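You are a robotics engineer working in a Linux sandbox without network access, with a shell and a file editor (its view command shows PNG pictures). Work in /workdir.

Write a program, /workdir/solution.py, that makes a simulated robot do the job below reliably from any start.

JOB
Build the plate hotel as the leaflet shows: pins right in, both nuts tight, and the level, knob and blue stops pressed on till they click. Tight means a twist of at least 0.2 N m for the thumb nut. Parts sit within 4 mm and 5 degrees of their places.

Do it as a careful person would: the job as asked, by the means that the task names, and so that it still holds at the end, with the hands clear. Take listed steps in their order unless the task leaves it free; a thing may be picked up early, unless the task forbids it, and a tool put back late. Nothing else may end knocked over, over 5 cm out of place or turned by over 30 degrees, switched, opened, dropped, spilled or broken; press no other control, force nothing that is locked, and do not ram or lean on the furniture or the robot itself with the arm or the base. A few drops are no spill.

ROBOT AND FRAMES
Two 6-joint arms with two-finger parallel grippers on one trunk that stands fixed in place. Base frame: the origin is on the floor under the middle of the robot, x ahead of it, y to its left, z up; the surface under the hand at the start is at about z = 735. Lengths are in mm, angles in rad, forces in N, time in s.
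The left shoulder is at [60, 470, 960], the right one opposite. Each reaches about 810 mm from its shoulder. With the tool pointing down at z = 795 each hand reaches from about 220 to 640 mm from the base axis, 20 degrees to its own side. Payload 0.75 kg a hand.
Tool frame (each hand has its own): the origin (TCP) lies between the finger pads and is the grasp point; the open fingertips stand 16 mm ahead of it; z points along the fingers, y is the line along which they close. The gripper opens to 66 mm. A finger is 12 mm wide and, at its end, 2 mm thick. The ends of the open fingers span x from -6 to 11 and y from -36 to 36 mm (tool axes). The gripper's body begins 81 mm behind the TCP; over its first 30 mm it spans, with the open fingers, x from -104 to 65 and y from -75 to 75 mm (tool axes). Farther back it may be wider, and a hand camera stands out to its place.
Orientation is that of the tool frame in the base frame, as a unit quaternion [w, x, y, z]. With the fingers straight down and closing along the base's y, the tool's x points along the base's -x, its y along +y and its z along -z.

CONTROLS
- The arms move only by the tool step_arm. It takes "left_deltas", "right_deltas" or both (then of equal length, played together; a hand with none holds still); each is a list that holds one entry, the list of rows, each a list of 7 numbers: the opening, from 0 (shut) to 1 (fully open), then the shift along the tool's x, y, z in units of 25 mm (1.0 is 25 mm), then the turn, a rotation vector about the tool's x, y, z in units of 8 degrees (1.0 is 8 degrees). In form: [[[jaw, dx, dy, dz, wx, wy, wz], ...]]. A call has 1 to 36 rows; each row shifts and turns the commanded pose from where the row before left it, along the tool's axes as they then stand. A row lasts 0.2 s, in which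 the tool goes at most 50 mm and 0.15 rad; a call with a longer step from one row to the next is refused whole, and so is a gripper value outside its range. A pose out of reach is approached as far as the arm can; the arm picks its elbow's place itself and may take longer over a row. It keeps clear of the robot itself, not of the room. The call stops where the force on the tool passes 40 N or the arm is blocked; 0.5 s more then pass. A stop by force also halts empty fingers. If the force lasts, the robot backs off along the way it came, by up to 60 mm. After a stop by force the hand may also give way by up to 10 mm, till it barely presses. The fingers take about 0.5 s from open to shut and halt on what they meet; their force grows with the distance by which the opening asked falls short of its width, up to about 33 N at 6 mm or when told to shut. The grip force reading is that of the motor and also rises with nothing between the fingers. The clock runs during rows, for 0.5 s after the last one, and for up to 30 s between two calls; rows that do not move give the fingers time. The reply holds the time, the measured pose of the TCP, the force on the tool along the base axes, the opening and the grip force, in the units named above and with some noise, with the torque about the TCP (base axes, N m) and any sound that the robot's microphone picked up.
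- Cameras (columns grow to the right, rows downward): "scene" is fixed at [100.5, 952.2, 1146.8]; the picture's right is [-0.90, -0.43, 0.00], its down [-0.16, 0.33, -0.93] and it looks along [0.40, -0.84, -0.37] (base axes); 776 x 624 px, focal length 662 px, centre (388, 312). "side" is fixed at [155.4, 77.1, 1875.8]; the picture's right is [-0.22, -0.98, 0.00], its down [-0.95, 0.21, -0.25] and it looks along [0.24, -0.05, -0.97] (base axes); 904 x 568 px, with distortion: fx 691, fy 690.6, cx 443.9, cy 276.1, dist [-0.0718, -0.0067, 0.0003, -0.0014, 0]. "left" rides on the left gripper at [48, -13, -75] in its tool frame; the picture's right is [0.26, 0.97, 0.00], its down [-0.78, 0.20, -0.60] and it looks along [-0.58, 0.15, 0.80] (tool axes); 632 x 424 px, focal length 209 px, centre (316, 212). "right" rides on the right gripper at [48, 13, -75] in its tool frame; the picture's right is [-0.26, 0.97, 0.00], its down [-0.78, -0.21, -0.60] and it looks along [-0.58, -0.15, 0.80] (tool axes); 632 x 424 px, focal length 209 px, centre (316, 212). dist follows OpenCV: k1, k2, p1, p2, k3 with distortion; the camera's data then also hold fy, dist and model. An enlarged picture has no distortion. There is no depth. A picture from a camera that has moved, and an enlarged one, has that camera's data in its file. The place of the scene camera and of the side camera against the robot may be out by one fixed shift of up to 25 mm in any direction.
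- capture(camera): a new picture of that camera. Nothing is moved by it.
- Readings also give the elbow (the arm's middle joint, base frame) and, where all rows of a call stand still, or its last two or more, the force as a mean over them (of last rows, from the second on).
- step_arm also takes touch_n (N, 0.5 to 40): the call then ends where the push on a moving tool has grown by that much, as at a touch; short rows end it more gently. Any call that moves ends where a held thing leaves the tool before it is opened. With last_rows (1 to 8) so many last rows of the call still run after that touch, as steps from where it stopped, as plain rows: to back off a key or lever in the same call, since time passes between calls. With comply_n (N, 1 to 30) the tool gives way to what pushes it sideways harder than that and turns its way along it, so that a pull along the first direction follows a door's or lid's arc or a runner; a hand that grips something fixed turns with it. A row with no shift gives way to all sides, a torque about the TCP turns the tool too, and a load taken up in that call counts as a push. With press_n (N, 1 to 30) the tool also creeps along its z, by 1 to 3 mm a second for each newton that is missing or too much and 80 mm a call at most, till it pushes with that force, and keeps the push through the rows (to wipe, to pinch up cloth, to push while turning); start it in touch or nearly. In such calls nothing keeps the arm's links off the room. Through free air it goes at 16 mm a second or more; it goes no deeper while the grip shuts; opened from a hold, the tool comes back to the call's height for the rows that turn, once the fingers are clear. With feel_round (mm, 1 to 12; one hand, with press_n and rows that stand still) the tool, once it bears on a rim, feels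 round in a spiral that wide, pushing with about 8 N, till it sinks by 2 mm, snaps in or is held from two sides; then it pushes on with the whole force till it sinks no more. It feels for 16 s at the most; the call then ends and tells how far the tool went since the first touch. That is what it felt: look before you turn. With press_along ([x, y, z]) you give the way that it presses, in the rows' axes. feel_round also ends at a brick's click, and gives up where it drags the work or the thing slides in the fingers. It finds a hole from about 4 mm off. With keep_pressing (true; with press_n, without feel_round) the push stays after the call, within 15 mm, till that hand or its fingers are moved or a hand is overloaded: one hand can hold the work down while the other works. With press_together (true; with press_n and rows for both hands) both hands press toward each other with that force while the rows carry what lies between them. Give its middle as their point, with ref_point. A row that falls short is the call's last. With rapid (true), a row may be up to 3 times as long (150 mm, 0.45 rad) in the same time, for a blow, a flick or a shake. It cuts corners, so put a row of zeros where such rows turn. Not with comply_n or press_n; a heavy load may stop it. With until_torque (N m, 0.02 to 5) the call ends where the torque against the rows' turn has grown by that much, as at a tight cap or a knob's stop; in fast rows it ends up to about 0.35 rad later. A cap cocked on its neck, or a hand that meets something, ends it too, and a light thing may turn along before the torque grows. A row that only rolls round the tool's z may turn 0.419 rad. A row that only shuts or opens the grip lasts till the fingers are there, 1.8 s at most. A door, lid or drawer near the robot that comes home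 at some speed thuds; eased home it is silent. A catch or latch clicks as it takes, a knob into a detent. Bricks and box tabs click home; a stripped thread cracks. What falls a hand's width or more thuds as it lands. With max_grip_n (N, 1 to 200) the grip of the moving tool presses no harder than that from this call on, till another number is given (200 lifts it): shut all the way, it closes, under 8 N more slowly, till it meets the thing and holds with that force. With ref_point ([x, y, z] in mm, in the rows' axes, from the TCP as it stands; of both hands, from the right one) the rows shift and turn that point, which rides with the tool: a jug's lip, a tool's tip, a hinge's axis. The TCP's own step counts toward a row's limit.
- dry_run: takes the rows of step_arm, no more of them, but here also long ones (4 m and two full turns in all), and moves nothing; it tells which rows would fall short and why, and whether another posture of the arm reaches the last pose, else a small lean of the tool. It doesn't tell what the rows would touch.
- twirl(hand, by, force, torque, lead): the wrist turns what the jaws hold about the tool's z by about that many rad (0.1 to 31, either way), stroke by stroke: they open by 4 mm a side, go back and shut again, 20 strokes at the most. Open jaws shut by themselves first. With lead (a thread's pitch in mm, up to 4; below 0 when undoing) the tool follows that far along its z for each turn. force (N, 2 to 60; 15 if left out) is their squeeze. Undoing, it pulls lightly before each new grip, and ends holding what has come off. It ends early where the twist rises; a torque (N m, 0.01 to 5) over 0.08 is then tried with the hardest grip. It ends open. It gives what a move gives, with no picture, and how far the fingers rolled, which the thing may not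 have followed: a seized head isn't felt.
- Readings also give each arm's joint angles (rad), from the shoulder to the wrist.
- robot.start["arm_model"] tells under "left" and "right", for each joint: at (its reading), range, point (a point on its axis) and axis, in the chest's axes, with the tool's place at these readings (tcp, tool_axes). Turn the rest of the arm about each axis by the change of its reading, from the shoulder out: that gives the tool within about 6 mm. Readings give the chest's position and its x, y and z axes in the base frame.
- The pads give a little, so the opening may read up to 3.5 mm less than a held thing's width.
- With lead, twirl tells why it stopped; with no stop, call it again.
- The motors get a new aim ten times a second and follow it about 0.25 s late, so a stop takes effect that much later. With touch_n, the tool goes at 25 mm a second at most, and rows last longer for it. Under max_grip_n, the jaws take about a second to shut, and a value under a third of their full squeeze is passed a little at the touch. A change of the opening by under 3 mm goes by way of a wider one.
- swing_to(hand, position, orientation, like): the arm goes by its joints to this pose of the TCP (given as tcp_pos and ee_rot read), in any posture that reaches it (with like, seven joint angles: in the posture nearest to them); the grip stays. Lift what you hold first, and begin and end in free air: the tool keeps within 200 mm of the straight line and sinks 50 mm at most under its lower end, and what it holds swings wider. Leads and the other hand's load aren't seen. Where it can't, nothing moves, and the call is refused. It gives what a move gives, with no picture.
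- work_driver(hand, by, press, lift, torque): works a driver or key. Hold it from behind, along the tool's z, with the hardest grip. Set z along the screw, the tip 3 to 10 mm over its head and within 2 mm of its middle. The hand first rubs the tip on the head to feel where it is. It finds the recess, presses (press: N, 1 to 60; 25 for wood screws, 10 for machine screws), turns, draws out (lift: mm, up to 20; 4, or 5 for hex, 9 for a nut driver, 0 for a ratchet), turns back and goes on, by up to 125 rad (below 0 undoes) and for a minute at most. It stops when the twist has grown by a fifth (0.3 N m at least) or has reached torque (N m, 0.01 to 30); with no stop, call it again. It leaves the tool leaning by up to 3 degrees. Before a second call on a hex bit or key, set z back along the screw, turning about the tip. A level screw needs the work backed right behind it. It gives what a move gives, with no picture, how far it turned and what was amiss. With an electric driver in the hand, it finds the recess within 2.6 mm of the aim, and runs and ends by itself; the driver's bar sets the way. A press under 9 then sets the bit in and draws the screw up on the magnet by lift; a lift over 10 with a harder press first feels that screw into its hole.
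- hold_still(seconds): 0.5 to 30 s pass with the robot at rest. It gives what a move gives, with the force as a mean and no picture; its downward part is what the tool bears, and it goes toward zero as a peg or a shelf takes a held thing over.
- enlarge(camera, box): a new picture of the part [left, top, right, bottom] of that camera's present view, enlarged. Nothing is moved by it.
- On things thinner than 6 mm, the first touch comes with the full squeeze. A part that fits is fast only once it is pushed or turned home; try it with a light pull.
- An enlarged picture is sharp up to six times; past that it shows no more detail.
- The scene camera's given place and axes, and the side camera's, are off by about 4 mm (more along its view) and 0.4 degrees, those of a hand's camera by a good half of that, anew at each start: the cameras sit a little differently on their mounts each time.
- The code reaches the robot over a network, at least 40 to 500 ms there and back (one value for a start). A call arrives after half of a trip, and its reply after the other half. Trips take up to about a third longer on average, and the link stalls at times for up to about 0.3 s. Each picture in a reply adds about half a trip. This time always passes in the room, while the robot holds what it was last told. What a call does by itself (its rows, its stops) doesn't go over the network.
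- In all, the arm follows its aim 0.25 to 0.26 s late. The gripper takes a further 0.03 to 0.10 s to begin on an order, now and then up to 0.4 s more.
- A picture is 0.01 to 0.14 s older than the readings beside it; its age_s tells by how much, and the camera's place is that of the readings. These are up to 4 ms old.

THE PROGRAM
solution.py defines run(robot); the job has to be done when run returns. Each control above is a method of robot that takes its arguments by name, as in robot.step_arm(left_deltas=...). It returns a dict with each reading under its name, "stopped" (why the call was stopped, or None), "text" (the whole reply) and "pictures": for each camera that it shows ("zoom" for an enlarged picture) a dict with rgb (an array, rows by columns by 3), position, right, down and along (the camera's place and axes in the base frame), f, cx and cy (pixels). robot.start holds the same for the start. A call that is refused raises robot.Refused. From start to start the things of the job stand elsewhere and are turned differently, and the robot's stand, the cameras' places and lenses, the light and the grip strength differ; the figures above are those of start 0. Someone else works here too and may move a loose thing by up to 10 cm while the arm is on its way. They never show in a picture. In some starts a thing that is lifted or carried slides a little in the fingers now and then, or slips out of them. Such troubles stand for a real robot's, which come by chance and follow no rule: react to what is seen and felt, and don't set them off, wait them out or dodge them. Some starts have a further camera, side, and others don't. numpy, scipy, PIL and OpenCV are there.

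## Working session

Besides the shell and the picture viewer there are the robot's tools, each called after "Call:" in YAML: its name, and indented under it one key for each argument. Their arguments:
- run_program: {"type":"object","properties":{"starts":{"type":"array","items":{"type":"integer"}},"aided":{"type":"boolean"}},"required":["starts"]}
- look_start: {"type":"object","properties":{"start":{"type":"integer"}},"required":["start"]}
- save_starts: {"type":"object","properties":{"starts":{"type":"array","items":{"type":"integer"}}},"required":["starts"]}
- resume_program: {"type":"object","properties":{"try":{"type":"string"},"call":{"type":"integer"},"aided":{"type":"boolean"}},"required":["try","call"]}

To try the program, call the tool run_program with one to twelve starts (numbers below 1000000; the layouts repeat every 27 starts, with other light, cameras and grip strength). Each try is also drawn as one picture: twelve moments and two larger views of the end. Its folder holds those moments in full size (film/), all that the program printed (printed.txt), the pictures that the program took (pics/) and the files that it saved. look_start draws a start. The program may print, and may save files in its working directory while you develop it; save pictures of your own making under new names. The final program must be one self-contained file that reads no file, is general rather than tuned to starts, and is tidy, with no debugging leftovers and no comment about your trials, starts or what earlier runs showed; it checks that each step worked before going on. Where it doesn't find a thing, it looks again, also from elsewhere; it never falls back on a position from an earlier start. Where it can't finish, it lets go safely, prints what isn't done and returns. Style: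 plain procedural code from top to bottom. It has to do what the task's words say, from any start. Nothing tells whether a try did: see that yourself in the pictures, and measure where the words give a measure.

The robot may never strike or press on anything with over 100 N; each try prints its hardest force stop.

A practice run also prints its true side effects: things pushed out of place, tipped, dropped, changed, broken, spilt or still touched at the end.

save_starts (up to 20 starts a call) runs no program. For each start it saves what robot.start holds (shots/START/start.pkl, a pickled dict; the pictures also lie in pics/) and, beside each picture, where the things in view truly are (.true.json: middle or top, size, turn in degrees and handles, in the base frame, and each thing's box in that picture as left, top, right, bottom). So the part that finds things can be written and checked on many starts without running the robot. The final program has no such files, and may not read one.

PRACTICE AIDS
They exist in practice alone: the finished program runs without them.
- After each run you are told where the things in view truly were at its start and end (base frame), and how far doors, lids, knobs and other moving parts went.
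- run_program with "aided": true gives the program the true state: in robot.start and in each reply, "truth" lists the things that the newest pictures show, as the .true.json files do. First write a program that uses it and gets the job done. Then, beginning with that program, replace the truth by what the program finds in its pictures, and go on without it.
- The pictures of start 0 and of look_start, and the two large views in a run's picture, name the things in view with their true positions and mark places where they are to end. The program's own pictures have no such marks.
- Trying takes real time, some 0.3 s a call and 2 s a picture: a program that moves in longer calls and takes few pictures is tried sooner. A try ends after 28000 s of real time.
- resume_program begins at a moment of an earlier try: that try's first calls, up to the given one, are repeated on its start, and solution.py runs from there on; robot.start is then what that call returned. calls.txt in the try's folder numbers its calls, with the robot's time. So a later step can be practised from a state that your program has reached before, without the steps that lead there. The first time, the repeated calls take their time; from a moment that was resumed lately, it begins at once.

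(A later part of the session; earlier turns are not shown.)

```bash
cd /workdir; cat src/a_base.py src/b_shape.py src/c_parts.py
```

```text
"""Builds the plate hotel.

The hand cameras fit edge models of the parts to their pictures. Every grip and
every fit is planned against a model of the room, steered by those pictures and
checked before the next one begins. Lengths are in mm, angles in rad.
"""
import functools
import itertools
from types import SimpleNamespace as Record

import cv2
import numpy as np
from numpy import cos, pi, radians, sin
from numpy.linalg import inv, norm
from scipy.spatial import ConvexHull
from scipy.spatial.transform import Rotation

cv2.setNumThreads(1)
EX, EY, EZ = np.eye(3)


# ---------------------------------------------------------------- poses

def rot_x(a):
    return np.array([[1, 0, 0], [0, cos(a), -sin(a)], [0, sin(a), cos(a)]])


def rot_y(a):
    return np.array([[cos(a), 0, sin(a)], [0, 1, 0], [-sin(a), 0, cos(a)]])


def rot_z(a):
    return np.array([[cos(a), -sin(a), 0], [sin(a), cos(a), 0], [0, 0, 1]])


def turn(vector):
    return cv2.Rodrigues(np.array(vector, float))[0]


def turn_vector(R):
    return Rotation.from_matrix(R[:3, :3]).as_rotvec()


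def pose(R=np.eye(3), p=(0, 0, 0)):
    T = np.eye(4)
    T[:3, :3] = R
    T[:3, 3] = p
    return T


def shift(x, y=None, z=None):
    return pose(p=x if y is None else (x, y, z))


def twist_pose(d):
    return pose(turn(d[3:]), d[:3])


def screw_pose(d):
    """The pose that a steady motion by the twist d ends in."""
    return np.linalg.matrix_power(twist_pose(d / 64), 64)


def twist_of(T):
    return np.r_[T[:3, 3], turn_vector(T)]


def apply(T, points):
    return np.asarray(points, float) @ T[:3, :3].T + T[:3, 3]


def blend(A, B, t):
    return pose(A[:3, :3] @ turn(t * turn_vector(A[:3, :3].T @ B[:3, :3])),
                A[:3, 3] + t * (B[:3, 3] - A[:3, 3]))


def unit(v):
    return v / np.maximum(norm(v, axis=-1, keepdims=True), 1e-12)


def wrap(a):
    return (a + pi) % (2 * pi) - pi


def yaw_of(T):
    return np.arctan2(T[1, 0], T[0, 0])


# ---------------------------------------------------------------- shapes
# A shape is a set of convex solids. Its edge samples are rows of
# [point, tangent, normal of one face, normal of the other, solid, smooth].

def axis_frame(axis):
    """Maps (u, v, along) to x, y, z for a solid drawn out along x, y or z."""
    return {"x": np.array([EY, EZ, EX]), "y": np.array([EX, EZ, EY]), "z": np.eye(3)}[axis]


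def hull(corners, step=2.5):
    """The convex solid with these corners."""
    corners = np.array(corners, float)
    skin = ConvexHull(corners)
    planes, rows = skin.equations * [1, 1, 1, -1], []
    for i, k in itertools.product(range(len(planes)), range(3)):
        j = skin.neighbors[i, k]
        n1, n2 = planes[i, :3], planes[j, :3]
        if i < j and n1 @ n2 < 0.9999:
            a, b = corners[np.delete(skin.simplices[i], k)]
            count = int(round(norm(b - a) / step - 0.3))
            rows += [np.r_[a + (b - a) * (m + 0.5) / count, unit(b - a), n1, n2, 0, n1 @ n2 > 0.9]
                     for m in range(count)]
    return Record(planes=np.unique(planes.round(5), axis=0), samples=np.array(rows).reshape(-1, 14),
                  cones=[], corners=corners)


def prism(axis, outline, lo, hi, step=2.5):
    """A convex outline drawn out from lo to hi along the axis."""
    return hull(np.array([(*p, h) for p in outline for h in (lo, hi)]) @ axis_frame(axis), step)


def box(x0, x1, y0, y1, z0, z1, step=2.5):
    x0, x1, y0, y1 = min(x0, x1), max(x0, x1), min(y0, y1), max(y0, y1)
    return prism("z", [(x0, y0), (x1, y0), (x1, y1), (x0, y1)], z0, z1, step)


def circle_samples(F, centre, r, h, n1, n2, smooth, step=1.5):
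    a = np.linspace(0, 2 * pi, max(12, int(2 * pi * r / step)), endpoint=False)
    out = np.c_[cos(a), sin(a), 0 * a]
    return np.c_[(out * r + [*centre, h]) @ F, np.c_[-sin(a), cos(a), 0 * a] @ F,
                 (out * n1[0] + EZ * n1[1]) @ F, (out * n2[0] + EZ * n2[1]) @ F,
                 0 * a, smooth + 0 * a]


def lathe(axis, centre, profile):
    """A convex round solid; the profile lists (radius, height) from bottom to top."""
    F, P = axis_frame(axis), np.array(profile, float)
    side = np.diff(P, axis=0)
    normals = np.vstack([[0, -1], unit(np.c_[side[:, 1], -side[:, 0]]), [0, 1]])
    samples = [circle_samples(F, centre, *P[i], normals[i], normals[i + 1],
                              normals[i] @ normals[i + 1] > 0.6) for i in range(len(P))]
    a = np.arange(8) * pi / 4
    ring = np.c_[cos(a), sin(a)] * P[:, 0].max() + centre
    solid = prism(axis, ring, P[0, 1], P[-1, 1], step=1e3)
    solid.samples = np.vstack(samples)
    solid.cones = [(F, np.array([*centre, 0.0]), P[i], P[i + 1], normals[i + 1])
                   for i in range(len(side)) if norm(side[i]) > 2]
    return solid


def rounded(r, lo, hi, below, above):
    """The profile of a cylinder whose rims are rounded by these radii."""
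    arc = radians([15, 45, 75])
    bottom = [(r - below * (1 - sin(a)), lo + below * (1 - cos(a))) for a in [0, *arc[1:2], pi / 2]]
    top = [(r - above * (1 - cos(a)), hi - above * (1 - sin(a))) for a in [0, *arc[1:2], pi / 2]]
    return (bottom if below else [(r, lo)]) + (top if above else [(r, hi)])


def hole(axis, centre, r, h, facing):
    """The rim of a hole in a face that looks along (+1) or against (-1) the axis."""
    samples = circle_samples(axis_frame(axis), centre, r, h, (0, facing), (0, facing), 0)
    return Record(planes=None, samples=samples, cones=[])


def make_shape(items):
    solids = [s for s in items if s.planes is not None]
    samples, cones = [], []
    for i, item in enumerate(solids + [s for s in items if s.planes is None]):
        samples.append(item.samples + np.eye(14)[12] * i)
        cones += [(i, *c) for c in item.cones]
    shape = Record(planes=np.vstack([s.planes for s in solids]), cones=cones,
                   first=np.cumsum([0] + [len(s.planes) for s in solids[:-1]]),
                   corners=[s.corners for s in solids])
    shape.lo, shape.hi = np.vstack(shape.corners).min(0), np.vstack(shape.corners).max(0)
    S = np.vstack(samples)
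    point, n1, n2 = S[:, :3], S[:, 6:9], S[:, 9:12]
    past1, past2 = [depth_outside(shape, point + 0.4 * (a - b)) < 0 for a, b in ((n1, n2), (n2, n1))]
    outside = depth_outside(shape, point + 0.4 * (n1 + n2)) > 0
    seam = ((n1 * n2).sum(1) < 0.6) & outside & (past1 != past2)
    shape.all_samples = S
    shape.kept = (outside | (past1 != past2)) & ~seam
    shape.samples = S[shape.kept]
    return shape


def depth_outside(shape, points):
    """About how far the points lie outside the shape (negative inside)."""
    height = points @ shape.planes[:, :3].T - shape.planes[:, 3]
    return np.maximum.reduceat(height, shape.first, axis=1).min(1)


def sight_blocked(shape, eye, points, grow=-0.2):
    """For each point and solid, whether the solid stands between the eye and the point."""
    N = shape.planes[:, :3].astype(np.float32)
    room = (shape.planes[:, 3] + grow - N @ eye).astype(np.float32)
    rate = (points - eye).astype(np.float32) @ N.T
    t = room / np.where(np.abs(rate) < 1e-6, 1e-6, rate)
    enter = np.maximum.reduceat(np.where(rate <= -1e-6, t, 0), shape.first, axis=1)
    leave = np.minimum.reduceat(np.where(rate > -1e-6, t, 1), shape.first, axis=1)
    return enter < np.minimum(leave, 1)


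def facing_edges(shape, eye):
    """The edge samples that face the eye (shape frame); the last column marks outlines."""
    S = shape.samples
    view = unit(eye - S[:, :3])
    f1, f2 = (S[:, 6:9] * view).sum(1), (S[:, 9:12] * view).sum(1)
    outline = np.minimum(f1, f2) < 0
    keep = (np.maximum(f1, f2) > 0.02) & (outline | (S[:, 13] == 0))
    rows = [np.c_[S[:, :13], outline][keep]]
    for i, F, centre, a, b, n in shape.cones:
        e = F @ eye - centre
        c = (n @ a - n[1] * e[2]) / max(n[0] * np.hypot(e[0], e[1]), 1e-9)
        if abs(c) < 1:
            count = int(norm(b - a) / 1.5)
            along = a + (b - a) * (np.arange(count)[:, None] + 0.5) / count
            for angle in np.arctan2(e[1], e[0]) + np.arccos(c) * np.array([1, -1]):
                B = np.array([[cos(angle), sin(angle), 0], EZ])
                rest = np.r_[unit(b - a) @ B @ F, n @ B @ F, n @ B @ F, i, 1]
                rows.append(np.c_[(along @ B + centre) @ F, np.tile(rest, (count, 1))])
    return np.vstack(rows)


# ---------------------------------------------------------------- the kit and the robot's body

TABLE = 735.0
BOTH = (-1, 1)
PAD = np.array([2.8, 0, 11.0])


def peg(centre, r, lo, hi, axis="z"):
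    return lathe(axis, centre, [(r, lo), (r, hi - 1.8), (r - 1, hi)])


def foot_solids():
    solids = [box(-165, 165, -100, 100, 0, 14, 4), lathe("z", (-135.3, -59.8), [(16.7, 14), (16.7, 20)]),
              hole("z", (-135.3, -59.8), 13.4, 20, 1)]
    end_wall = (31.3, 14), (31.3, 54), (27.2, 54), (25.5, 51), (25.5, 14)
    long_wall = (14, 14), (14, 54), (9.3, 54), (7.6, 51), (7.6, 14)
    for x, s in itertools.product((-60, 60), BOTH):
        solids += [prism("y", [(x + s * a, z) for a, z in end_wall], 61.8, 89.8),
                   prism("x", [(75.8 + s * a, z) for a, z in long_wall], x - 25.5, x + 25.5),
                   hole("y", (x, 34), 3.5, 75.8 + s * 14, s)]
    for s in BOTH:
        solids.append(box(138 + s * 18, 138 + s * 15.4, -74.8, -44.8, 14, 30))
        solids += [box(138 + s * 15.4, 138 + s * 2.9, -59.8 + t * 15, -59.8 + t * 12.4, 14, 30) for t in BOTH]
    return solids


def upright_solids():
    solids = [box(-25, 25, -6.9, 6.9, 0, 75.7), box(-9, 9, -6.9, 6.9, 115.8, 146.2),
              box(-9, 9, -6.9, 6.9, 172.3, 185.2), peg((0, 0), 2.9, 185.2, 208)]
    for s in BOTH:
        solids += [box(s * 9, s * 25, -6.9, 6.9, 75.7, 185.2), hole("y", (0, 20), 3.4, s * 6.9, s)]
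    for top in (71.7, 142):
        solids.append(box(-19.7, 19.7, -16.4, -13.6, top - 20.3, top))
        solids += [box(s * 16.7, s * 19.7, -13.6, -6.9, top - 20.3, top) for s in BOTH]
    return solids


def nest_solids():
    solids = [box(-15, 15, -85.5, 85.5, 21.8, 29.8), box(-24, 24, -85.5, -81.7, 0, 21.8),
              box(-15, 15, 80.3, 85.5, 0, 21.8), peg((0, -74.6), 2.9, 29.8, 40)]
    for s, (outer, inner) in itertools.product(BOTH, ((-63.2, -44), (73.6, 54.4))):
        solids += [box(s * 15, s * 47, outer, inner, 24.7, 29.4), box(s * 44.6, s * 47, outer, inner, 29.4, 37.1),
                   box(s * 28, s * 44.6, outer, outer - 2.4 * np.sign(outer), 29.4, 37.1)]
    return solids


def bar_solids():
    return [box(-85, 85, -13, 13, 0, 10), peg((0, 0), 4, 10, 22)] + [hole("z", (x, 0), 4, 10, 1) for x in (-60, 60)]


def pin_solids():
    a = np.arange(6) * pi / 3
    return [prism("y", np.c_[cos(a), sin(a)] * 9.2, -30, 0, 1.5), peg((0, 0), 2.9, 0, 29, "y")]


def post_solids():
    wall = (6.4, 43.7), (6.4, 58), (4.1, 58), (2.5, 56.4), (2.5, 43.7)
    return ([box(-15, 15, -12, 12, 0, 40, 1.5), box(-26.6, 26.6, -6.4, 6.4, 40, 43.7, 1.5)]
            + [prism("x", [(s * a, z) for a, z in wall], -26.6, 26.6, 1.5) for s in BOTH]
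            + [box(s * 25.2, s * 26.6, -2.5, 2.5, 43.7, 58, 1.5) for s in BOTH])


def finger_solids(s):
    """One finger, in the tool frame, with the gripper shut."""
    def section(z, back, front, outer):
        return [(x, s * y, z) for x in (back, front) for y in (0.095 * (16 - z), outer)]
    knee = section(-39.5, -21.2, 19.2, 25.5)
    return [hull(section(15.7, -1.7, 7.8, 2.0) + knee, 1.0),
            hull(knee + section(-47, -25, 26.5, 27) + section(-53, -26, 26, 27) + section(-59, -21.5, 21.4, 27), 3.0),
            box(-18.9, 18.9, s * 7.7, s * 26.1, -78, -59, 1.0)]


def hand_solids():
    bracket = (-116, -106), (-104, -84), (-60, -100), (-36, -108), (-36, -130), (-72, -132)
    return [box(-31, 31, -76, 76, -95, -74), box(-36, 25, -25, 25, -135, -95), box(30, 68, -27, 27, -90, -64),
            prism("y", bracket, -26, 26), lathe("z", (0, 0), [(40, -235), (40, -130)])]


def make_kind(solids, rest=np.eye(4), symmetry=1, axis=EZ, grips=(), rough_grips=(), tilts=(-60, 60)):
    """rest is the pose on the table; tilts bound the tool's lean at the seat, positive with the camera on top.

    A grip is (point, closing line, width); rough ones only serve to move the part on the table.
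    """
    return Record(shape=make_shape(solids), rest=rest, grips=grips, rough_grips=rough_grips, tilts=radians(tilts),
                  turns=[pose(turn(axis * 2 * pi * k / symmetry)) for k in range(symmetry)])


def round_kind(solids, height, width, tilts=(-55, 55)):
    return make_kind(solids, symmetry=24, grips=[((0, 0, height), EY, width)], tilts=tilts)


HOLDER = [box(-30, 30, -14.2, 14.2, -6, -0.6, 1.5), box(-26.8, 26.8, -6.3, 6.3, -0.6, 11.5, 1.5)]
TARGET_IN_HOLDER = make_shape(HOLDER + [box(-23, 23, -2, 2, 11.5, 60, 1.5)])
FINGERS = {s: make_shape(finger_solids(s)) for s in BOTH}
HAND = make_shape(hand_solids())
LIMB = make_shape([lathe("z", (0, 0), [(44, -30), (44, 310)])])
KINDS = {
    "foot": make_kind(foot_solids(), grips=[((x, 75.8, 42), EY, 28) for x in (-60, 60)]
                      + [((138, -59.8, 23), EY, 30), ((138, -59.8, 23), EX, 36)]
                      + [((-135.3, -59.8, 20.5), rot_z(k * pi / 4) @ EX, 33.4) for k in range(4)]),
    "upright": make_kind(upright_solids(), pose(rot_x(-pi / 2), (0, -92.6, 6.9)),
                         grips=[((0, -2, 100), EX, 50)], tilts=(45, 100)),
    "pin": make_kind(pin_solids(), shift(0, 15, 8), 6, EY, [((0, -18, 1), EX, 18.4)], tilts=(0, 50)),
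    "bar": make_kind(bar_solids(), symmetry=2,
                     grips=[((x, 0, 8), EY, 26) for x in (-22, 22)], rough_grips=[((0, 0, 17.5), EX, 8)]),
    "nut": round_kind([lathe("z", (0, 0), [(7.8, 0), (7.8, 6.8)]), hole("z", (0, 0), 3.1, 18, 1),
                       lathe("z", (0, 0), [(13, 6.8), (13, 17), (12, 18)])], 13, 26, (-48, 0)),
    "knob": round_kind([lathe("z", (0, 0), [(10.9, 0), (10.9, 12.8)]),
                        lathe("z", (0, 0), [(10.9, 12.8)] + rounded(16, 17.1, 29, 0, 3.5))], 22, 32, (-55, 0)),
    "nest": make_kind(nest_solids(), grips=[((0, y, 26), EX, 30) for y in (30, 10)], tilts=(19, 42),
                      rough_grips=[((s * 33, y, 27), EY, 19.2) for s in BOTH for y in (-53.6, 64)]),
    "stop": round_kind([lathe("z", (0, 0), rounded(9, 0, 18, 1, 1.7))], 11.5, 18),
    "post": make_kind(post_solids(), symmetry=2,
                      grips=[((0, 0, 34), EY, 24), ((0, 0, 49), EY, 12.8)], rough_grips=[((0, 0, 50), EX, 53.2)]),
    "level": round_kind([lathe("z", (0, 0), rounded(13, 0, 18, 1.5, 2)), hole("z", (0, 0), 4.7, 18, 1),
                         hole("z", (0, 0), 11.5, 18, 1)], 15, 26),
    "holder": make_kind(HOLDER),
    "target": make_kind([box(-23, 23, -2, 2, 0, 60, 1.5)], shift(0, 0, 6), 2, grips=[((0, 0, 46), EY, 4)]),
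    "leaflet": make_kind([box(-209, 209, 0, 3, 0, 304, 5)], pose(rot_x(radians(-29.5)), (0, 0, 2))),
    "unseen": make_kind([box(170, 900, -800, 800, TABLE, TABLE + 90, 1e3),
                         prism("y", [(620, TABLE), (750, TABLE + 320), (950, TABLE + 320), (950, TABLE)], -800, 800, 1e3)]),
    "stand": make_kind([box(-300, 170, -690, 690, TABLE - 60, TABLE + 100, 1e3)]
                       + [lathe("z", (60, s * 470), [(95, TABLE + 100), (95, TABLE + 260)]) for s in BOTH]),
}
```

```bash
cd /workdir; cat src/d_fit.py src/e_track.py src/f_arm.py
```

```text
# ---------------------------------------------------------------- fitting shapes to pictures
# Poses here are in the camera's frame: x right, y down, z along the view.

def make_picture(raw):
    rgb = np.asarray(raw["rgb"])[..., :3]
    tone = np.log(cv2.GaussianBlur(rgb.astype(np.float32), (0, 0), 0.7) + 25)
    return Record(rgb=rgb, tone=tone, f=float(raw["f"]), size=np.array(rgb.shape[1::-1]),
                  centre=np.array([raw["cx"], raw["cy"]]) - 0.5,
                  pose=pose(Rotation.from_matrix(np.array([raw["right"], raw["down"], raw["along"]]).T)
                            .as_matrix(), raw["position"]))


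def project(picture, points):
    return points[..., :2] / np.maximum(points[..., 2:], 1e-3) * picture.f + picture.centre


def in_picture(picture, points, margin=4):
    uv = project(picture, points)
    return (points[..., 2] > 20) & (uv > margin).all(-1) & (uv < picture.size - 1 - margin).all(-1)


def read_pixels(image, uv):
    flat = uv.reshape(len(uv), -1, 2).astype(np.float32)
    found = cv2.remap(image, flat, None, cv2.INTER_LINEAR, borderMode=cv2.BORDER_REPLICATE)
    return found.reshape(uv.shape[:-1] + image.shape[2:])


def unhidden(points, blockers):
    """Which camera-frame points no blocker (shape, pose, margin) hides."""
    free = np.ones(len(points), bool)
    for shape, T, margin in blockers:
        back = inv(T)
        eye, local = back[:3, 3], apply(back, points)
        rate = np.where(np.abs(local - eye) < 1e-6, 1e-6, local - eye)
        t = np.sort([(shape.lo - 2 * margin - eye) / rate, (shape.hi + 2 * margin - eye) / rate], axis=0)
        near = free & (np.maximum(t[0].max(1), 0) < np.minimum(t[1].min(1), 1))
        if near.any():
            free[near] = ~sight_blocked(shape, eye, local[near], margin).any(1)
    return free


def edges_in_view(pictures, bodies, T, blockers, spacing=3.5):
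    """The visible edge samples of bodies [(shape, pose in T's frame)].

    Rows of [point, tangent, outline, index of the sharpest picture of it, index of the body].
    """
    rows = []
    for i, (shape, B) in enumerate(bodies):
        eye = inv(T @ B)[:3, 3]
        S = facing_edges(shape, eye)
        X = apply(T @ B, S[:, :3])
        which, scale = np.full(len(S), -1), np.zeros(len(S))
        for k in np.argsort([p.f for p in pictures]):
            seen = in_picture(pictures[k], X)
            which[seen], scale[seen] = k, pictures[k].f / X[seen, 2]
        keep = np.arange(len(S)) * 0.618034 % 1 < 2 * scale / spacing
        if keep.any():
            S, X, which = S[keep], X[keep], which[keep]
            own = sight_blocked(shape, eye, S[:, :3])
            keep = ~(own & (S[:, 12:13] != np.arange(own.shape[1]))).any(1)
            others = [(s, T @ C, -0.2) for j, (s, C) in enumerate(bodies) if j != i]
            keep[keep] = unhidden(X[keep], list(blockers) + others)
            rows.append(np.c_[apply(B, S[:, :3]), S[:, 3:6] @ B[:3, :3].T, S[:, 13], which,
                              np.full(len(S), i)][keep])
    return np.vstack(rows + [np.zeros((0, 9))])


def edge_geometry(picture, S, T):
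    """Pixel, normal and the normal's rate of change with a twist of T, for each sample."""
    X, D = apply(T, S[:, :3]), S[:, 3:6] @ T[:3, :3].T
    tangent = D[:, :2] - X[:, :2] * D[:, 2:] / X[:, 2:]
    usable = norm(tangent, axis=1) > 0.25
    normal = unit(tangent) @ [[0, 1], [-1, 0]]
    slope = np.c_[normal, -(normal * X[:, :2]).sum(1) / X[:, 2]] * picture.f / X[:, 2:] @ T[:3, :3]
    return project(picture, X), normal, np.c_[slope, np.cross(S[:, :3], slope)], usable


def edge_peaks(picture, uv, normal, reach):
    """Where along each normal the picture has an edge, and how distinct it is (0 to 1)."""
    across = np.arange(-reach - 2, reach + 3.0)
    tangent = normal @ [[0, 1], [-1, 0]]
    grid = (uv[:, None, None] + across[None, :, None, None] * normal[:, None, None]
            + np.array([-1.5, 0, 1.5])[None, None, :, None] * tangent[:, None, None])
    tone = read_pixels(picture.tone, grid)
    mean = tone.mean(2)
    step = norm(mean[:, 2:] - mean[:, :-2], axis=2) / 2
    skew = norm(tone[:, 1:-1, 2] - tone[:, 1:-1, 0], axis=2) / 3
    left, mid, right = step[:, :-2], step[:, 1:-1], step[:, 2:]
    peak = (mid >= left) & (mid > right) & (skew[:, 1:-1] < 0.5 * mid + 0.004)
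    offset = across[2:-2] + 0.5 * (left - right) / np.minimum(left - 2 * mid + right, -1e-6) * peak
    strength = np.maximum(mid - 0.015, 0)
    return offset, peak * strength / (strength + 0.06)


def edge_equations(pictures, S, T, width):
    """Soft matches of the samples to picture edges about width pixels off."""
    J, miss, weight = np.zeros((len(S), 6)), np.zeros(len(S)), np.zeros(len(S))
    usable = np.zeros(len(S), bool)
    for k, picture in enumerate(pictures):
        mine = S[:, 7] == k
        if mine.any():
            uv, normal, J[mine], usable[mine] = edge_geometry(picture, S[mine], T)
            offset, strength = edge_peaks(picture, uv, normal, int(2.5 * width + 1))
            belief = strength * np.exp(-0.5 * (offset / width) ** 2)
            total = belief.sum(1)
            miss[mine] = (belief * offset).sum(1) / (total + 1e-9)
            weight[mine] = total / (total + 0.25) * usable[mine]
    return J, miss, weight, usable


def slide_to_fit(picture, shape, T, blockers, spread):
    """T slid to where most of the shape's edges meet the picture's.

    It slides along its own axes, and along the twist by which the covariance spread moves it most.
    """
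    S = edges_in_view([picture], [(shape, np.eye(4))], T, blockers, 2.5)
    S = S[::len(S) // 150 + 1]
    if len(S) < 8:
        return T
    J = edge_geometry(picture, S, T)[2]
    rates, twists = np.linalg.eig(spread @ J.T @ J / len(S))
    loosest = twists[:, rates.real.argmax()].real
    loosest = loosest / np.percentile(np.abs(J @ loosest), 80)
    moves = [shift(axis * d) for axis in np.eye(3) for d in np.arange(-12, 12, 0.6)]
    moves += [screw_pose(loosest * d) for d in np.arange(-45, 45, 1.2)]
    rows = np.vstack([np.c_[apply(M, S[:, :3]), S[:, 3:6] @ M[:3, :3].T, S[:, 6:]] for M in moves])
    return T @ moves[edge_equations([picture], rows, T, 1)[2].reshape(len(moves), -1).sum(1).argmax()]


def fit_pose(pictures, bodies, T, spread, blockers=(), widths=(6, 4, 3, 2, 1.4, 1), prior=None):
    """Moves T so that the bodies' edges meet those in the pictures.

    spread gives the prior's deviations for a twist of T (or its covariance). Returns the
    pose, its covariance, the share of the outline that was matched and the sample count.
    """
    prior = T if prior is None else prior
    spread = np.asarray(spread, float)
    belief = inv(spread if spread.ndim == 2 else np.diag(spread ** 2))
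    result = Record(pose=T, cov=inv(belief), match=0.0, count=0, score=0.0)
    for stage, width in enumerate(widths):
        if stage % 2 == 0:
            S = edges_in_view(pictures, bodies, T, blockers)
            if len(S) < 8:
                return result
        for _ in range(3):
            J, miss, weight, usable = edge_equations(pictures, S, T, width)
            w = weight / (1.5 * max(width, 1)) ** 2
            info = (J.T * w) @ J + belief
            step = np.linalg.solve(info, J.T @ (w * miss) - belief @ twist_of(inv(prior) @ T))
            T = T @ twist_pose(step)
            if np.abs(J @ step).mean() < 0.05 * width:
                break
    outline = usable & (S[:, 6] > 0)
    return Record(pose=T, cov=inv(info), count=int(outline.sum()), score=float(weight.sum()),
                  match=float((weight[outline] > 0.4).mean()) if outline.any() else 0.0)


# ---------------------------------------------------------------- where everything is
# Arms, cameras and things are nodes of a tree; each has a pose in its parent. One Kalman
# filter holds the errors of all these poses, six for a node. An arm's are its joint offsets.

room = Record()


def adjoint(T):
    A = np.kron(np.eye(2), T[:3, :3])
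    A[:3, 3:] = np.cross(T[:3, 3], T[:3, :3].T).T
    return A


def spread_at(frame, spread):
    """The covariance of a twist whose deviations are given in another frame of the same body."""
    A = adjoint(frame) * spread
    return A @ A.T


def add_node(parent, local, spread, **more):
    count = len(room.cov)
    node = Record(slot=slice(count, count + 6), parent=parent, local=local, basis=np.eye(6), offsets=None)
    vars(node).update(more)
    room.cov = np.pad(room.cov, (0, 6))
    room.cov[node.slot, node.slot] = np.diag(np.square(spread))
    room.nodes.append(node)
    return node


def place(node):
    return node.local if node.parent is None else place(node.parent) @ node.local


def rates(node):
    """How the node's twist, in its own frame, depends on the filter's errors."""
    if node is None:
        return np.zeros((6, len(room.cov)))
    J = adjoint(inv(node.local)) @ rates(node.parent)
    J[:, node.slot] += node.basis
    return J


def relative(node, base):
    """The node's pose as seen from base, and the rates of that pose."""
    Z = place(node) if base is None else inv(place(base)) @ place(node)
    return Z, rates(node) - adjoint(inv(Z)) @ rates(base)


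def correct(H, S, change, cov):
    """Takes in that the quantity with rates H and covariance S changed and now has this covariance."""
    gain = room.cov @ H.T @ inv(S)
    errors = gain @ change
    room.cov = room.cov - gain @ (S - cov) @ gain.T
    room.cov = (room.cov + room.cov.T) / 2
    for node in room.nodes:
        if node.offsets is None:
            node.local = node.local @ twist_pose(errors[node.slot])
        else:
            node.offsets = node.offsets + errors[node.slot]
            node.local = tool_pose(node, node.q + node.offsets)


def measure(node, base, Z, noise):
    """Takes in that the node stands at Z in base, give or take the covariance noise."""
    believed, H = relative(node, base)
    S = H @ room.cov @ H.T + noise
    correct(H, S, twist_of(inv(believed) @ Z), np.zeros((6, 6)))


def loosen(node, noise, kept=1.0):
    """Lets the node's own pose stray by the covariance noise; kept is the share that it remembers."""
    room.cov[node.slot] *= kept
    room.cov[:, node.slot] *= kept
    room.cov[node.slot, node.slot] += noise


def hand_over(node, parent):
    """From now on the node rides with this parent."""
    local, H = relative(node, parent)
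    A = np.eye(len(room.cov))
    A[node.slot] = H
    room.cov = A @ room.cov @ A.T
    node.parent, node.local = parent, local


def add_thing(kind, parent, local, spread=(0,) * 6):
    thing = add_node(parent, local, spread, kind=kind, shape=KINDS[kind].shape, built=False, fast=False, home=None)
    room.things.append(thing)
    return thing


def body_of(thing):
    return thing.shape, place(thing)


def middle_of(shape):
    return (shape.lo + shape.hi) / 2


def centre_of(thing):
    return apply(place(thing), middle_of(thing.shape))


def upright_frame(thing):
    """The frame at the thing's middle that has the room's axes, in the thing's own frame."""
    return pose(place(thing)[:3, :3].T, middle_of(thing.shape))


def things_of(kind, built=False):
    return [t for t in room.things if t.kind == kind and t.built == built]


def rides_on(thing, node):
    return thing is not None and (thing is node or rides_on(thing.parent, node))
# ---------------------------------------------------------------- the arms
# q holds the six joint angles as the motors read them. The soft joints trail their command
# by a sag and by the friction band, so the command runs that much ahead of the path.

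UPPER_ARM, FOREARM, WRIST, BEND, OPEN = 305.85, 300.0, 199.75, 0.19596, 66.0
LOWEST = np.array([-2.9, -1.7, 0.5, -2.9, 0.22, -2.9])
HIGHEST = np.array([2.9, 1.2, 2.9, 2.9, 2.1, 2.9])
STIFFNESS = np.array([72, 240, 210, 30, 130, 9]) * 1e3
WANDER = np.array([1.0, 1.0, 1.0, 2.5, 2.0, 2.5]) / 1e3


def link_poses(arm, q):
    s = arm.side
    upper = pose(rot_z(s * q[0]) @ rot_y(q[1] + BEND), (60, -470 * s, 960))
    fore = upper @ pose(rot_y(q[2] - BEND), (0, 0, UPPER_ARM))
    wrist = fore @ pose(rot_z(s * q[3]) @ rot_y(q[4]) @ rot_z(s * q[5]), (0, 0, FOREARM))
    return upper, fore, wrist @ shift(0, 0, WRIST)


def tool_pose(arm, q):
    return link_poses(arm, q)[2]


def jacobian(arm, q):
    """The tool's twist, in its own frame, for a turn of each joint."""
    upper, fore, tool = [inv(tool_pose(arm, q)) @ T for T in link_poses(arm, q)]
    s = arm.side
    axes = np.array([s * upper[:3, :3] @ rot_y(-q[1] - BEND) @ EZ, upper[:3, 1], fore[:3, 1], s * fore[:3, 2],
                     rot_z(-s * q[5]) @ EY, s * EZ])
    points = np.array([upper[:3, 3], upper[:3, 3], fore[:3, 3]] + [-WRIST * EZ] * 3)
    return np.c_[np.cross(points, axes), axes].T


def joints_for(arm, T):
    """The motor angles that truly bring the tool to T, or None."""
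    s, T = arm.side, inv(place(arm.parent)) @ T @ inv(arm.tool.local)
    wrist = T[:3, 3] - WRIST * T[:3, 2] - (60, -470 * s, 960)
    fold = (wrist @ wrist - UPPER_ARM ** 2 - FOREARM ** 2) / (2 * UPPER_ARM * FOREARM)
    if abs(fold) > 1:
        return None
    heading, elbow = np.arctan2(wrist[1], wrist[0]), np.arccos(fold)
    pitch = np.arctan2(norm(wrist[:2]), wrist[2]) - np.arctan2(FOREARM * sin(elbow), UPPER_ARM + FOREARM * fold)
    M = (rot_z(heading) @ rot_y(pitch + elbow)).T @ T[:3, :3]
    q = np.array([s * heading, pitch - BEND, elbow + BEND, s * np.arctan2(M[1, 2], M[0, 2]),
                  np.arccos(np.clip(M[2, 2], -1, 1)), s * np.arctan2(M[2, 1], -M[2, 0])]) - arm.offsets
    return q if (q > LOWEST).all() and (q < HIGHEST).all() else None


def true_pose(arm, q):
    return place(arm.parent) @ tool_pose(arm, q + arm.offsets) @ arm.tool.local


def set_joints(arm, q):
    """Takes in new motor angles. What the offsets do not explain fades as the arm moves."""
    step = twist_of(inv(tool_pose(arm, arm.q)) @ tool_pose(arm, q))
    kept = np.exp(-norm(step[:3]) / 200 - norm(step[3:]) / 0.8)
    arm.q, arm.basis, arm.local = q, jacobian(arm, q + arm.offsets), tool_pose(arm, q + arm.offsets)
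    arm.tool.local = blend(np.eye(4), arm.tool.local, kept)
    noise = (arm.basis * WANDER ** 2) @ arm.basis.T + np.diag([0.2] * 3 + [0] * 3)
    loosen(arm.tool, (1 - kept ** 2) * noise, kept)


def read_joints(arm, reply):
    """The joint readings, refined by the finer reading of the tool's position."""
    q = np.delete(reply[arm.name + "_joint angles"], 2)
    miss = apply(inv(tool_pose(arm, q)), reply[arm.name + "_tcp_pos"])
    J = jacobian(arm, q)[:3]
    return q + J.T @ np.linalg.solve(J @ J.T + 100 * np.eye(3), miss)


def take_reply(reply):
    for arm in room.arms:
        if arm.name + "_tcp_pos" in reply:
            set_joints(arm, read_joints(arm, reply))
            arm.width = float(reply[arm.name + "_grip_width"])
    room.heard += reply["text"].partition("heard:")[2].partition("\n")[0]
    return reply


def sag_and_band(q):
    """By how much the command has to lead the joints to bear the arm's weight, and to overcome friction."""
    load = 8.1 * sin(q[1] + BEND) + 4.8 * sin(q[1] + q[2])
    return np.array([[0, -2.3 * load, -7.5, 0, 0, 0], [1.9, 4 + abs(load), 5, 3, 2, 2.5]]) / 1e3


def stand_easy(arm):
    """Takes it that the command just bears the arm where it is."""
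    arm.goal, arm.strain, arm.aim = arm.q, np.zeros(6), arm.q + sag_and_band(arm.q)[0]


def add_arm(name, stand, start):
    base = add_node(stand, np.eye(4), [1.5, 1.5, 1.5, 0.002, 0.002, 0.002])
    arm = add_node(base, np.eye(4), [0.015, 0.02, 0.025, 0.05, 0.06, 0.06], name=name, offsets=np.zeros(6),
                   side=-1 if name == "left" else 1, width=OPEN, jaw=OPEN)
    arm.q = read_joints(arm, start)
    stand_easy(arm)
    arm.tool = add_node(arm, np.eye(4), [0.8, 0.8, 0.5, 0.003, 0.003, 0.003])
    arm.mount = inv(tool_pose(arm, arm.q)) @ make_picture(start["pictures"][name]).pose
    arm.camera = add_node(arm.tool, arm.mount, [2.5, 2.5, 2.5, 0.005, 0.005, 0.005])
    set_joints(arm, arm.q)
    return arm


def steps_between(arm, a, b, length, angle):
    """Joint angles from a (left out) to b, in steps that move the tool no more than that."""
    count = 1
    while True:
        path = [a + (b - a) * k / count for k in range(count + 1)]
        poses = [tool_pose(arm, q) for q in path]
        moves = np.array([twist_of(inv(A) @ B) for A, B in zip(poses, poses[1:])])
        excess = max(norm(moves[:, :3], axis=1).max() / length, norm(moves[:, 3:], axis=1).max() / angle)
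        if excess <= 1:
            return path[1:]
        count = int(count * excess) + 1


def play(moves, **options):
    """Plays pairs of an arm and its commanded joint angles. Returns False if the robot stopped the move."""
    for first in range(0, len(moves[0][1]), 36):
        rows, before = {}, [arm.aim for arm in room.arms]
        for arm, aims in moves:
            for q in aims[first:first + 36]:
                step = twist_of(inv(tool_pose(arm, arm.aim)) @ tool_pose(arm, q))
                row = [float(v) for v in (arm.jaw / OPEN, *step[:3] / 25, *step[3:] / radians(8))]
                rows.setdefault(arm.name + "_deltas", [[]])[0].append(row)
                arm.aim = q
        try:
            reply = take_reply(room.robot.step_arm(**rows, **options))
        except room.robot.Refused:
            room.arms[0].aim, room.arms[1].aim = before
            return False
        if reply["stopped"] or "out of reach" in reply["text"]:
            for arm, _ in moves:
                stand_easy(arm)
            return False
    return True


def command(arm, aims, **options):
    return play([(arm, [q for a, b in zip([arm.aim] + aims, aims) for q in steps_between(arm, a, b, 48, 0.147)])],
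                **options)


def aims_for(arm, path):
    """The commanded joint angles that take the arm along the path."""
    aims = []
    for q in path:
        moving = np.abs(q - arm.goal) > 4e-4
        arm.goal, arm.strain = np.where(moving, q, arm.goal), np.where(moving, np.sign(q - arm.goal), arm.strain)
        sag, band = sag_and_band(arm.goal)
        aims.append(arm.goal + sag + band * arm.strain)
    return aims + aims[-1:]


def bear_on(arm, path, **options):
    """Commands the path of joint angles, even if something holds the tool back."""
    return command(arm, aims_for(arm, path), **options)


def follow(arm, path):
    """Moves through free air along the path of joint angles."""
    sag, band = sag_and_band(arm.q)
    arm.goal, arm.strain = arm.q, np.clip((arm.aim - arm.q - sag) / band, -1, 1)
    done = bear_on(arm, path)
    sag, band = sag_and_band(arm.q)
    arm.goal, arm.aim = arm.q, arm.q + sag + band * arm.strain
    return done


def press(arm, wrench, rows=3):
    """Pushes with this force and torque (N and N mm, in the tool's frame) from where the tool is."""
    spring = jacobian(arm, arm.q).T @ wrench / STIFFNESS
    sag, band = sag_and_band(arm.q)
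    arm.goal, arm.strain = arm.q + spring, np.tanh(spring / band)
    aims = [arm.aim + (arm.goal + sag + band * arm.strain - arm.aim) * (k + 1) / rows for k in range(rows)]
    return command(arm, aims + aims[-1:])


def relax(arm):
    """Takes all push off the tool, which stays where it is."""
    press(arm, np.zeros(6), 1)


def set_jaw(arm, width, rows=1):
    arm.jaw = float(np.clip(width, 0, OPEN))
    command(arm, [arm.aim] * rows)
```

```bash
cd /workdir; cat src/g_plan.py src/h_look.py
```

```text
# ---------------------------------------------------------------- keeping clear
# A body is a pair of a shape and its pose in the room.

def skin_of(shape):
    """Points along the shape's edges, thinned out for distance checks."""
    if not hasattr(shape, "skin"):
        points = np.vstack(shape.corners + [shape.all_samples[:, :3]])
        cell = np.clip(norm(shape.hi - shape.lo) / 40, 3, 12)
        shape.skin = points[np.unique(points // cell, axis=0, return_index=True)[1]]
    return shape.skin


def gather(bodies):
    """Prepares bodies for many distance checks."""
    poses = np.array([T for _, T in bodies]).reshape(-1, 4, 4)
    return Record(bodies=bodies, back=inv(poses), lo=np.array([s.lo for s, _ in bodies]).reshape(-1, 3),
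                  hi=np.array([s.hi for s, _ in bodies]).reshape(-1, 3))


def reach_into(shape, points, limit):
    points = points[((points > shape.lo - limit) & (points < shape.hi + limit)).all(1)]
    return min(limit, depth_outside(shape, points).min()) if len(points) else limit


def gap(bodies, obstacles, limit):
    """The least distance of the bodies from the gathered obstacles, if that is under limit."""
    for shape, T in bodies:
        M = obstacles.back @ T
        middle = M[:, :3, :3] @ middle_of(shape) + M[:, :3, 3]
        half = np.abs(M[:, :3, :3]) @ (shape.hi - shape.lo) / 2 + limit
        for i in np.flatnonzero(((middle + half > obstacles.lo) & (middle - half < obstacles.hi)).all(1)):
            other = obstacles.bodies[i][0]
            limit = reach_into(other, apply(M[i], skin_of(shape)), limit)
            limit = reach_into(shape, apply(inv(M[i]), skin_of(other)), limit)
            if limit <= 0:
                return limit
    return limit


def height_of(bodies):
    return min((skin_of(shape) @ T[2, :3]).min() + T[2, 3] for shape, T in bodies) - TABLE


def finger_bodies(T, width):
    return [(FINGERS[s], T @ shift(0, s * width / 2, 0)) for s in BOTH]


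def arm_bodies(arm, q, width):
    """The fingers, the hand and the two limbs."""
    base = place(arm.parent)
    upper, fore, tool = link_poses(arm, q + arm.offsets)
    T = base @ tool @ arm.tool.local
    return finger_bodies(T, width) + [(HAND, T), (LIMB, base @ fore), (LIMB, base @ upper)]


def other_arm(arm):
    return room.arms[arm is room.arms[0]]


def load_of(arm):
    return [t for t in room.things if rides_on(t, arm.tool)]


def surroundings(arm, without=()):
    """The bodies that this arm has to keep clear of."""
    other = other_arm(arm)
    return ([body_of(t) for t in room.things
             if not any(rides_on(t, node) for node in (arm.tool, *without))]
            + arm_bodies(other, other.q, other.width))


def moving_bodies(arm, q, width):
    T = true_pose(arm, q) @ inv(place(arm.tool))
    return arm_bodies(arm, q, width)[:4] + [(t.shape, T @ place(t)) for t in load_of(arm)]


def clearance(arm, q, width, obstacles, limit):
    bodies = moving_bodies(arm, q, width)
    return gap(bodies, obstacles, min(limit, height_of(bodies)))


def way_is_clear(arm, stops, obstacles, margin):
    """Whether the way through these joint angles keeps the margin, which narrows toward its ends."""
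    width = max(arm.jaw, arm.width)
    path = [q for a, b in zip(stops, stops[1:]) for q in steps_between(arm, a, b, 14, 0.09)]
    spare = [clearance(arm, q, width, obstacles, margin) for q in (stops[0], stops[-1])]
    for k in sorted(range(len(path)), key=lambda k: k * 0.618034 % 1):
        needed = min(margin, spare[0] - 1 + 1.5 * k, spare[1] - 1 + 1.5 * (len(path) - 1 - k))
        if clearance(arm, path[k], width, obstacles, margin) < needed:
            return False
    return True


def raised(arm, q, amounts):
    """q with the shoulder raised and the elbow folded by these angles."""
    return np.clip(q + [0, -amounts[0] - amounts[1] / 2, amounts[1], 0, 0, 0], LOWEST, HIGHEST)


def find_way(arm, goal):
    """Joint angles to pass through on the way to goal, or None."""
    obstacles, chance = gather(surroundings(arm)), np.random.RandomState(0)
    lifts = [(0, 0), (0.12, 0), (0.25, 0), (0.2, 0.4), (0.4, 0.2), (0.55, 0.5)]
    ways = sorted(itertools.product(lifts, lifts), key=np.sum)
    ways += list(chance.uniform((-0.1, -0.4), (0.7, 1.0), (60, 2, 2)))
    for margin, (first, last) in itertools.product((24, 12), ways):
        stops = [arm.q, raised(arm, arm.q, first), raised(arm, goal, last), goal]
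        if way_is_clear(arm, stops, obstacles, margin):
            return stops
    return None


def eased(arm, stops):
    """A path through the stops that starts and ends slowly."""
    fine = np.array([stops[0]] + [q for a, b in zip(stops, stops[1:]) for q in steps_between(arm, a, b, 6, 0.02)])
    moves = np.array([twist_of(inv(tool_pose(arm, a)) @ tool_pose(arm, b)) for a, b in zip(fine, fine[1:])])
    cost = np.r_[0, np.cumsum(np.maximum(norm(moves[:, :3], axis=1) / 40, norm(moves[:, 3:], axis=1) / 0.135) + 1e-9)]
    count = int(cost[-1] + 2.5)
    pace = np.minimum(np.minimum(np.arange(count) + 1, count - np.arange(count) - 0.4), 2.5)
    return list(np.array([np.interp(np.cumsum(pace) / pace.sum() * cost[-1], cost, j) for j in fine.T]).T)


def travel(arm, goal):
    stops = find_way(arm, goal)
    return stops is not None and follow(arm, eased(arm, stops))


def line_to(arm, T, step=8, start=None):
    """Joint angles that take the tool straight to T, or None."""
    start = place(arm.tool) if start is None else start
    move = twist_of(inv(start) @ T)
    count = int(max(norm(move[:3]) / step, norm(move[3:]) / 0.1)) + 1
    path = [joints_for(arm, blend(start, T, (k + 1) / count)) for k in range(count)]
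    if any(q is None for q in path) or np.abs(np.diff([path[0]] + path, axis=0)).max() > 0.8:
        return None
    return path


def glide(arm, T, step=8):
    path = line_to(arm, T, step)
    return path is not None and follow(arm, path)


def park(arm):
    goal = np.array([-0.25, -0.6, 1.9, 0, 1.3, 0])
    if np.abs(arm.q - goal)[:3].max() > 0.1:
        travel(arm, np.r_[goal[:5], arm.q[5]])


def awkwardness(q):
    """A cost for postures near the arm's limits or a straight wrist."""
    near = np.minimum(q - LOWEST, HIGHEST - q)
    return np.square(np.maximum(1 - near / [0.3, 0.2, 0.35, 0.3, 0.35, 0.3], 0)).sum() + 0.1 * abs(q[3])
# ---------------------------------------------------------------- looking

def shoot(arm, part=None):
    """A picture from the hand's camera, or an enlarged part of it."""
    if part is None:
        picture = make_picture(room.robot.capture(camera=arm.name)["pictures"][arm.name])
    else:
        picture = make_picture(room.robot.enlarge(camera=arm.name, box=[int(v) for v in part])["pictures"]["zoom"])
    miss = twist_of(inv(tool_pose(arm, arm.q)) @ picture.pose @ inv(arm.mount))
    J = jacobian(arm, arm.q) * np.array([1, 1, 1, 600, 600, 600])[:, None]
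    set_joints(arm, arm.q + J.T @ np.linalg.solve(J @ J.T + 100 * np.eye(6), miss * [1, 1, 1, 600, 600, 600]))
    return picture


def frame_round(arm, points, margin):
    """The part of the camera's view that holds these points and a margin in mm."""
    X = apply(inv(place(arm.camera)), points)
    X = X[in_picture(arm.lens, X, -60)]
    if not len(X):
        return None
    uv, slack = project(arm.lens, X), margin * arm.lens.f / X[:, 2:]
    lo, hi = np.maximum((uv - slack).min(0), 0), np.minimum((uv + slack).max(0), arm.lens.size)
    half = arm.lens.size * np.clip(((hi - lo) / arm.lens.size).max(), 0.2, 1) / 2
    middle = np.clip((lo + hi) / 2, half, arm.lens.size - half)
    return None if half[0] > 0.42 * arm.lens.size[0] else [*(middle - half), *(middle + half)]


def blockers_for(arm, thing, camera, q=None):
    """What may hide the thing from the arm's camera, as seen from there."""
    other, back = other_arm(arm), inv(camera)
    tool = camera @ inv(arm.camera.local)
    carried = tool @ inv(place(arm.tool))
    found = [(shape, back @ T, 0.8) for shape, T in finger_bodies(tool, arm.width)]
    found += [(shape, back @ T, 8) for shape, T in arm_bodies(other, other.q, other.width)]
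    return found + [(t.shape, back @ (carried if rides_on(t, arm.tool) else np.eye(4)) @ place(t), 0.3)
                    for t in room.things if t is not thing and t.kind != "unseen"]


def fit_from_coarse(pictures, shape, start, Z, S, blockers, slack):
    """Fits in ever sharper pictures, as wide at first as the prior (Z, S) asks for, up to slack mm."""
    fit, bodies = Record(pose=start, cov=S, match=0.0, count=0, score=0.0), [(shape, np.eye(4))]
    sharpest = max(p.f for p in pictures)
    for usable in [p for p in pictures if p.f < 0.4 * sharpest], pictures:
        edges = edges_in_view(usable, bodies, fit.pose, (), 12)
        if len(edges):
            picture = max(usable, key=lambda p: p.f)
            J = edge_geometry(picture, edges, fit.pose)[2]
            doubt = 1.5 * np.sqrt(np.percentile(((J @ fit.cov) * J).sum(1), 80))
            first = np.clip(min(doubt, slack * np.median(norm(J[:, :3], axis=1))), 2.5, 14)
            fit = fit_pose(usable, bodies, fit.pose, S, blockers, np.geomspace(first, 1, 4 if first < 5 else 6), Z)
    return fit


def fit_noise(shape, Z, f):
    """What one fit can be off by, however many edges agree: most along the line of sight."""
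    size, middle = norm(shape.hi - shape.lo), middle_of(shape)
    sight = Z[:3, :3].T @ apply(Z, middle)
    blur = 0.08 + 0.25 * norm(sight) / f
    noise = np.diag([blur ** 2] * 3 + [(2 * blur / size) ** 2] * 3)
    noise[:3, :3] += np.outer(sight, sight) * (1.5 * blur / size) ** 2
    return adjoint(shift(middle)) @ noise @ adjoint(shift(middle)).T


def fit_thing(arm, pictures, thing, slack=10, thorough=False):
    """Fits the thing to the pictures, near where it is believed to be."""
    shape, blockers = thing.shape, blockers_for(arm, thing, place(arm.camera))
    Z, H = relative(thing, arm.camera)
    S = H @ room.cov @ H.T + fit_noise(shape, Z, max(p.f for p in pictures))
    fit = fit_from_coarse(pictures, shape, Z, Z, S, blockers, slack)
    for _ in range(2 * thorough):
        start = slide_to_fit(pictures[0], shape, fit.pose, blockers, S) if fit.match < 0.92 else fit.pose
        if np.abs(apply(start, [shape.lo, shape.hi]) - apply(fit.pose, [shape.lo, shape.hi])).max() < 1:
            break
        fit = max(fit, fit_from_coarse(pictures, shape, start, Z, S, blockers, 1.2), key=lambda fit: fit.score)
    fit.H, fit.S, fit.change = H, S, twist_of(inv(Z) @ fit.pose)
    fit.surprise = fit.change @ inv(S) @ fit.change
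    return fit


def observe(arm, pictures, thing, least=0.55):
    """Whether the thing is where it is believed to be; if so, that is taken in. None if out of sight."""
    fit = fit_thing(arm, pictures, thing)
    if fit.count < 12:
        return None
    if fit.match < least or fit.surprise > 40:
        return False
    correct(fit.H, fit.S, fit.change, fit.cov)
    return True


def calibrate_camera(arm, picture):
    """Finds how the camera sits on the hand, from the fingers in its picture."""
    Z, H = relative(arm.tool, arm.camera)
    S = H @ room.cov @ H.T + np.diag(np.square([0.15, 0.15, 0.2, 0.001, 0.001, 0.001]))
    fit = fit_pose([picture], finger_bodies(np.eye(4), arm.width), Z, S, (), (10, 8, 6, 4, 3, 2, 1.4, 1.4))
    if fit.match > 0.5:
        correct(H, S, twist_of(inv(Z) @ fit.pose), fit.cov)
    arm.lens = Record(f=picture.f, centre=picture.centre, size=picture.size)


def views_of(arm, point, distance, leans, across):
    """Joint angles that put the point into the clear half of the picture, the handiest first."""
    hold = inv(arm.camera.local @ pose(rot_x(0.45)) @ shift(0, 0, distance))
    found = []
    for lean, heading, roll in itertools.product(radians(leans), range(12), range(12)):
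        ray = pose(rot_z(heading * pi / 6) @ rot_y(pi - lean) @ rot_z(roll * pi / 6), point)
        q = joints_for(arm, ray @ hold) if lean > 0 or heading == 0 else None
        if q is not None:
            askew = 0 if across is None else 1 - ray[:3, 0] @ across
            found.append((awkwardness(q) + 2 * lean + 0.15 * np.abs(q - arm.q).sum() + 6 * askew, q))
    return [q for _, q in sorted(found, key=lambda item: item[0])]


def go_and_view(arm, point, distance, leans=(0, 15, 30, 45), across=None):
    """Brings the camera to where it sees the point, the picture's right along across if that is given."""
    obstacles = gather(surroundings(arm))
    for q in views_of(arm, point, distance, leans, across):
        if clearance(arm, q, max(arm.jaw, arm.width), obstacles, 30) >= 30 and travel(arm, q):
            return True
    return False


def shoot_clear_half(arm):
    width, height = arm.lens.size
    return [shoot(arm, (left * width, 0, (left + 0.55) * width, 0.55 * height)) for left in (0, 0.45)]
```

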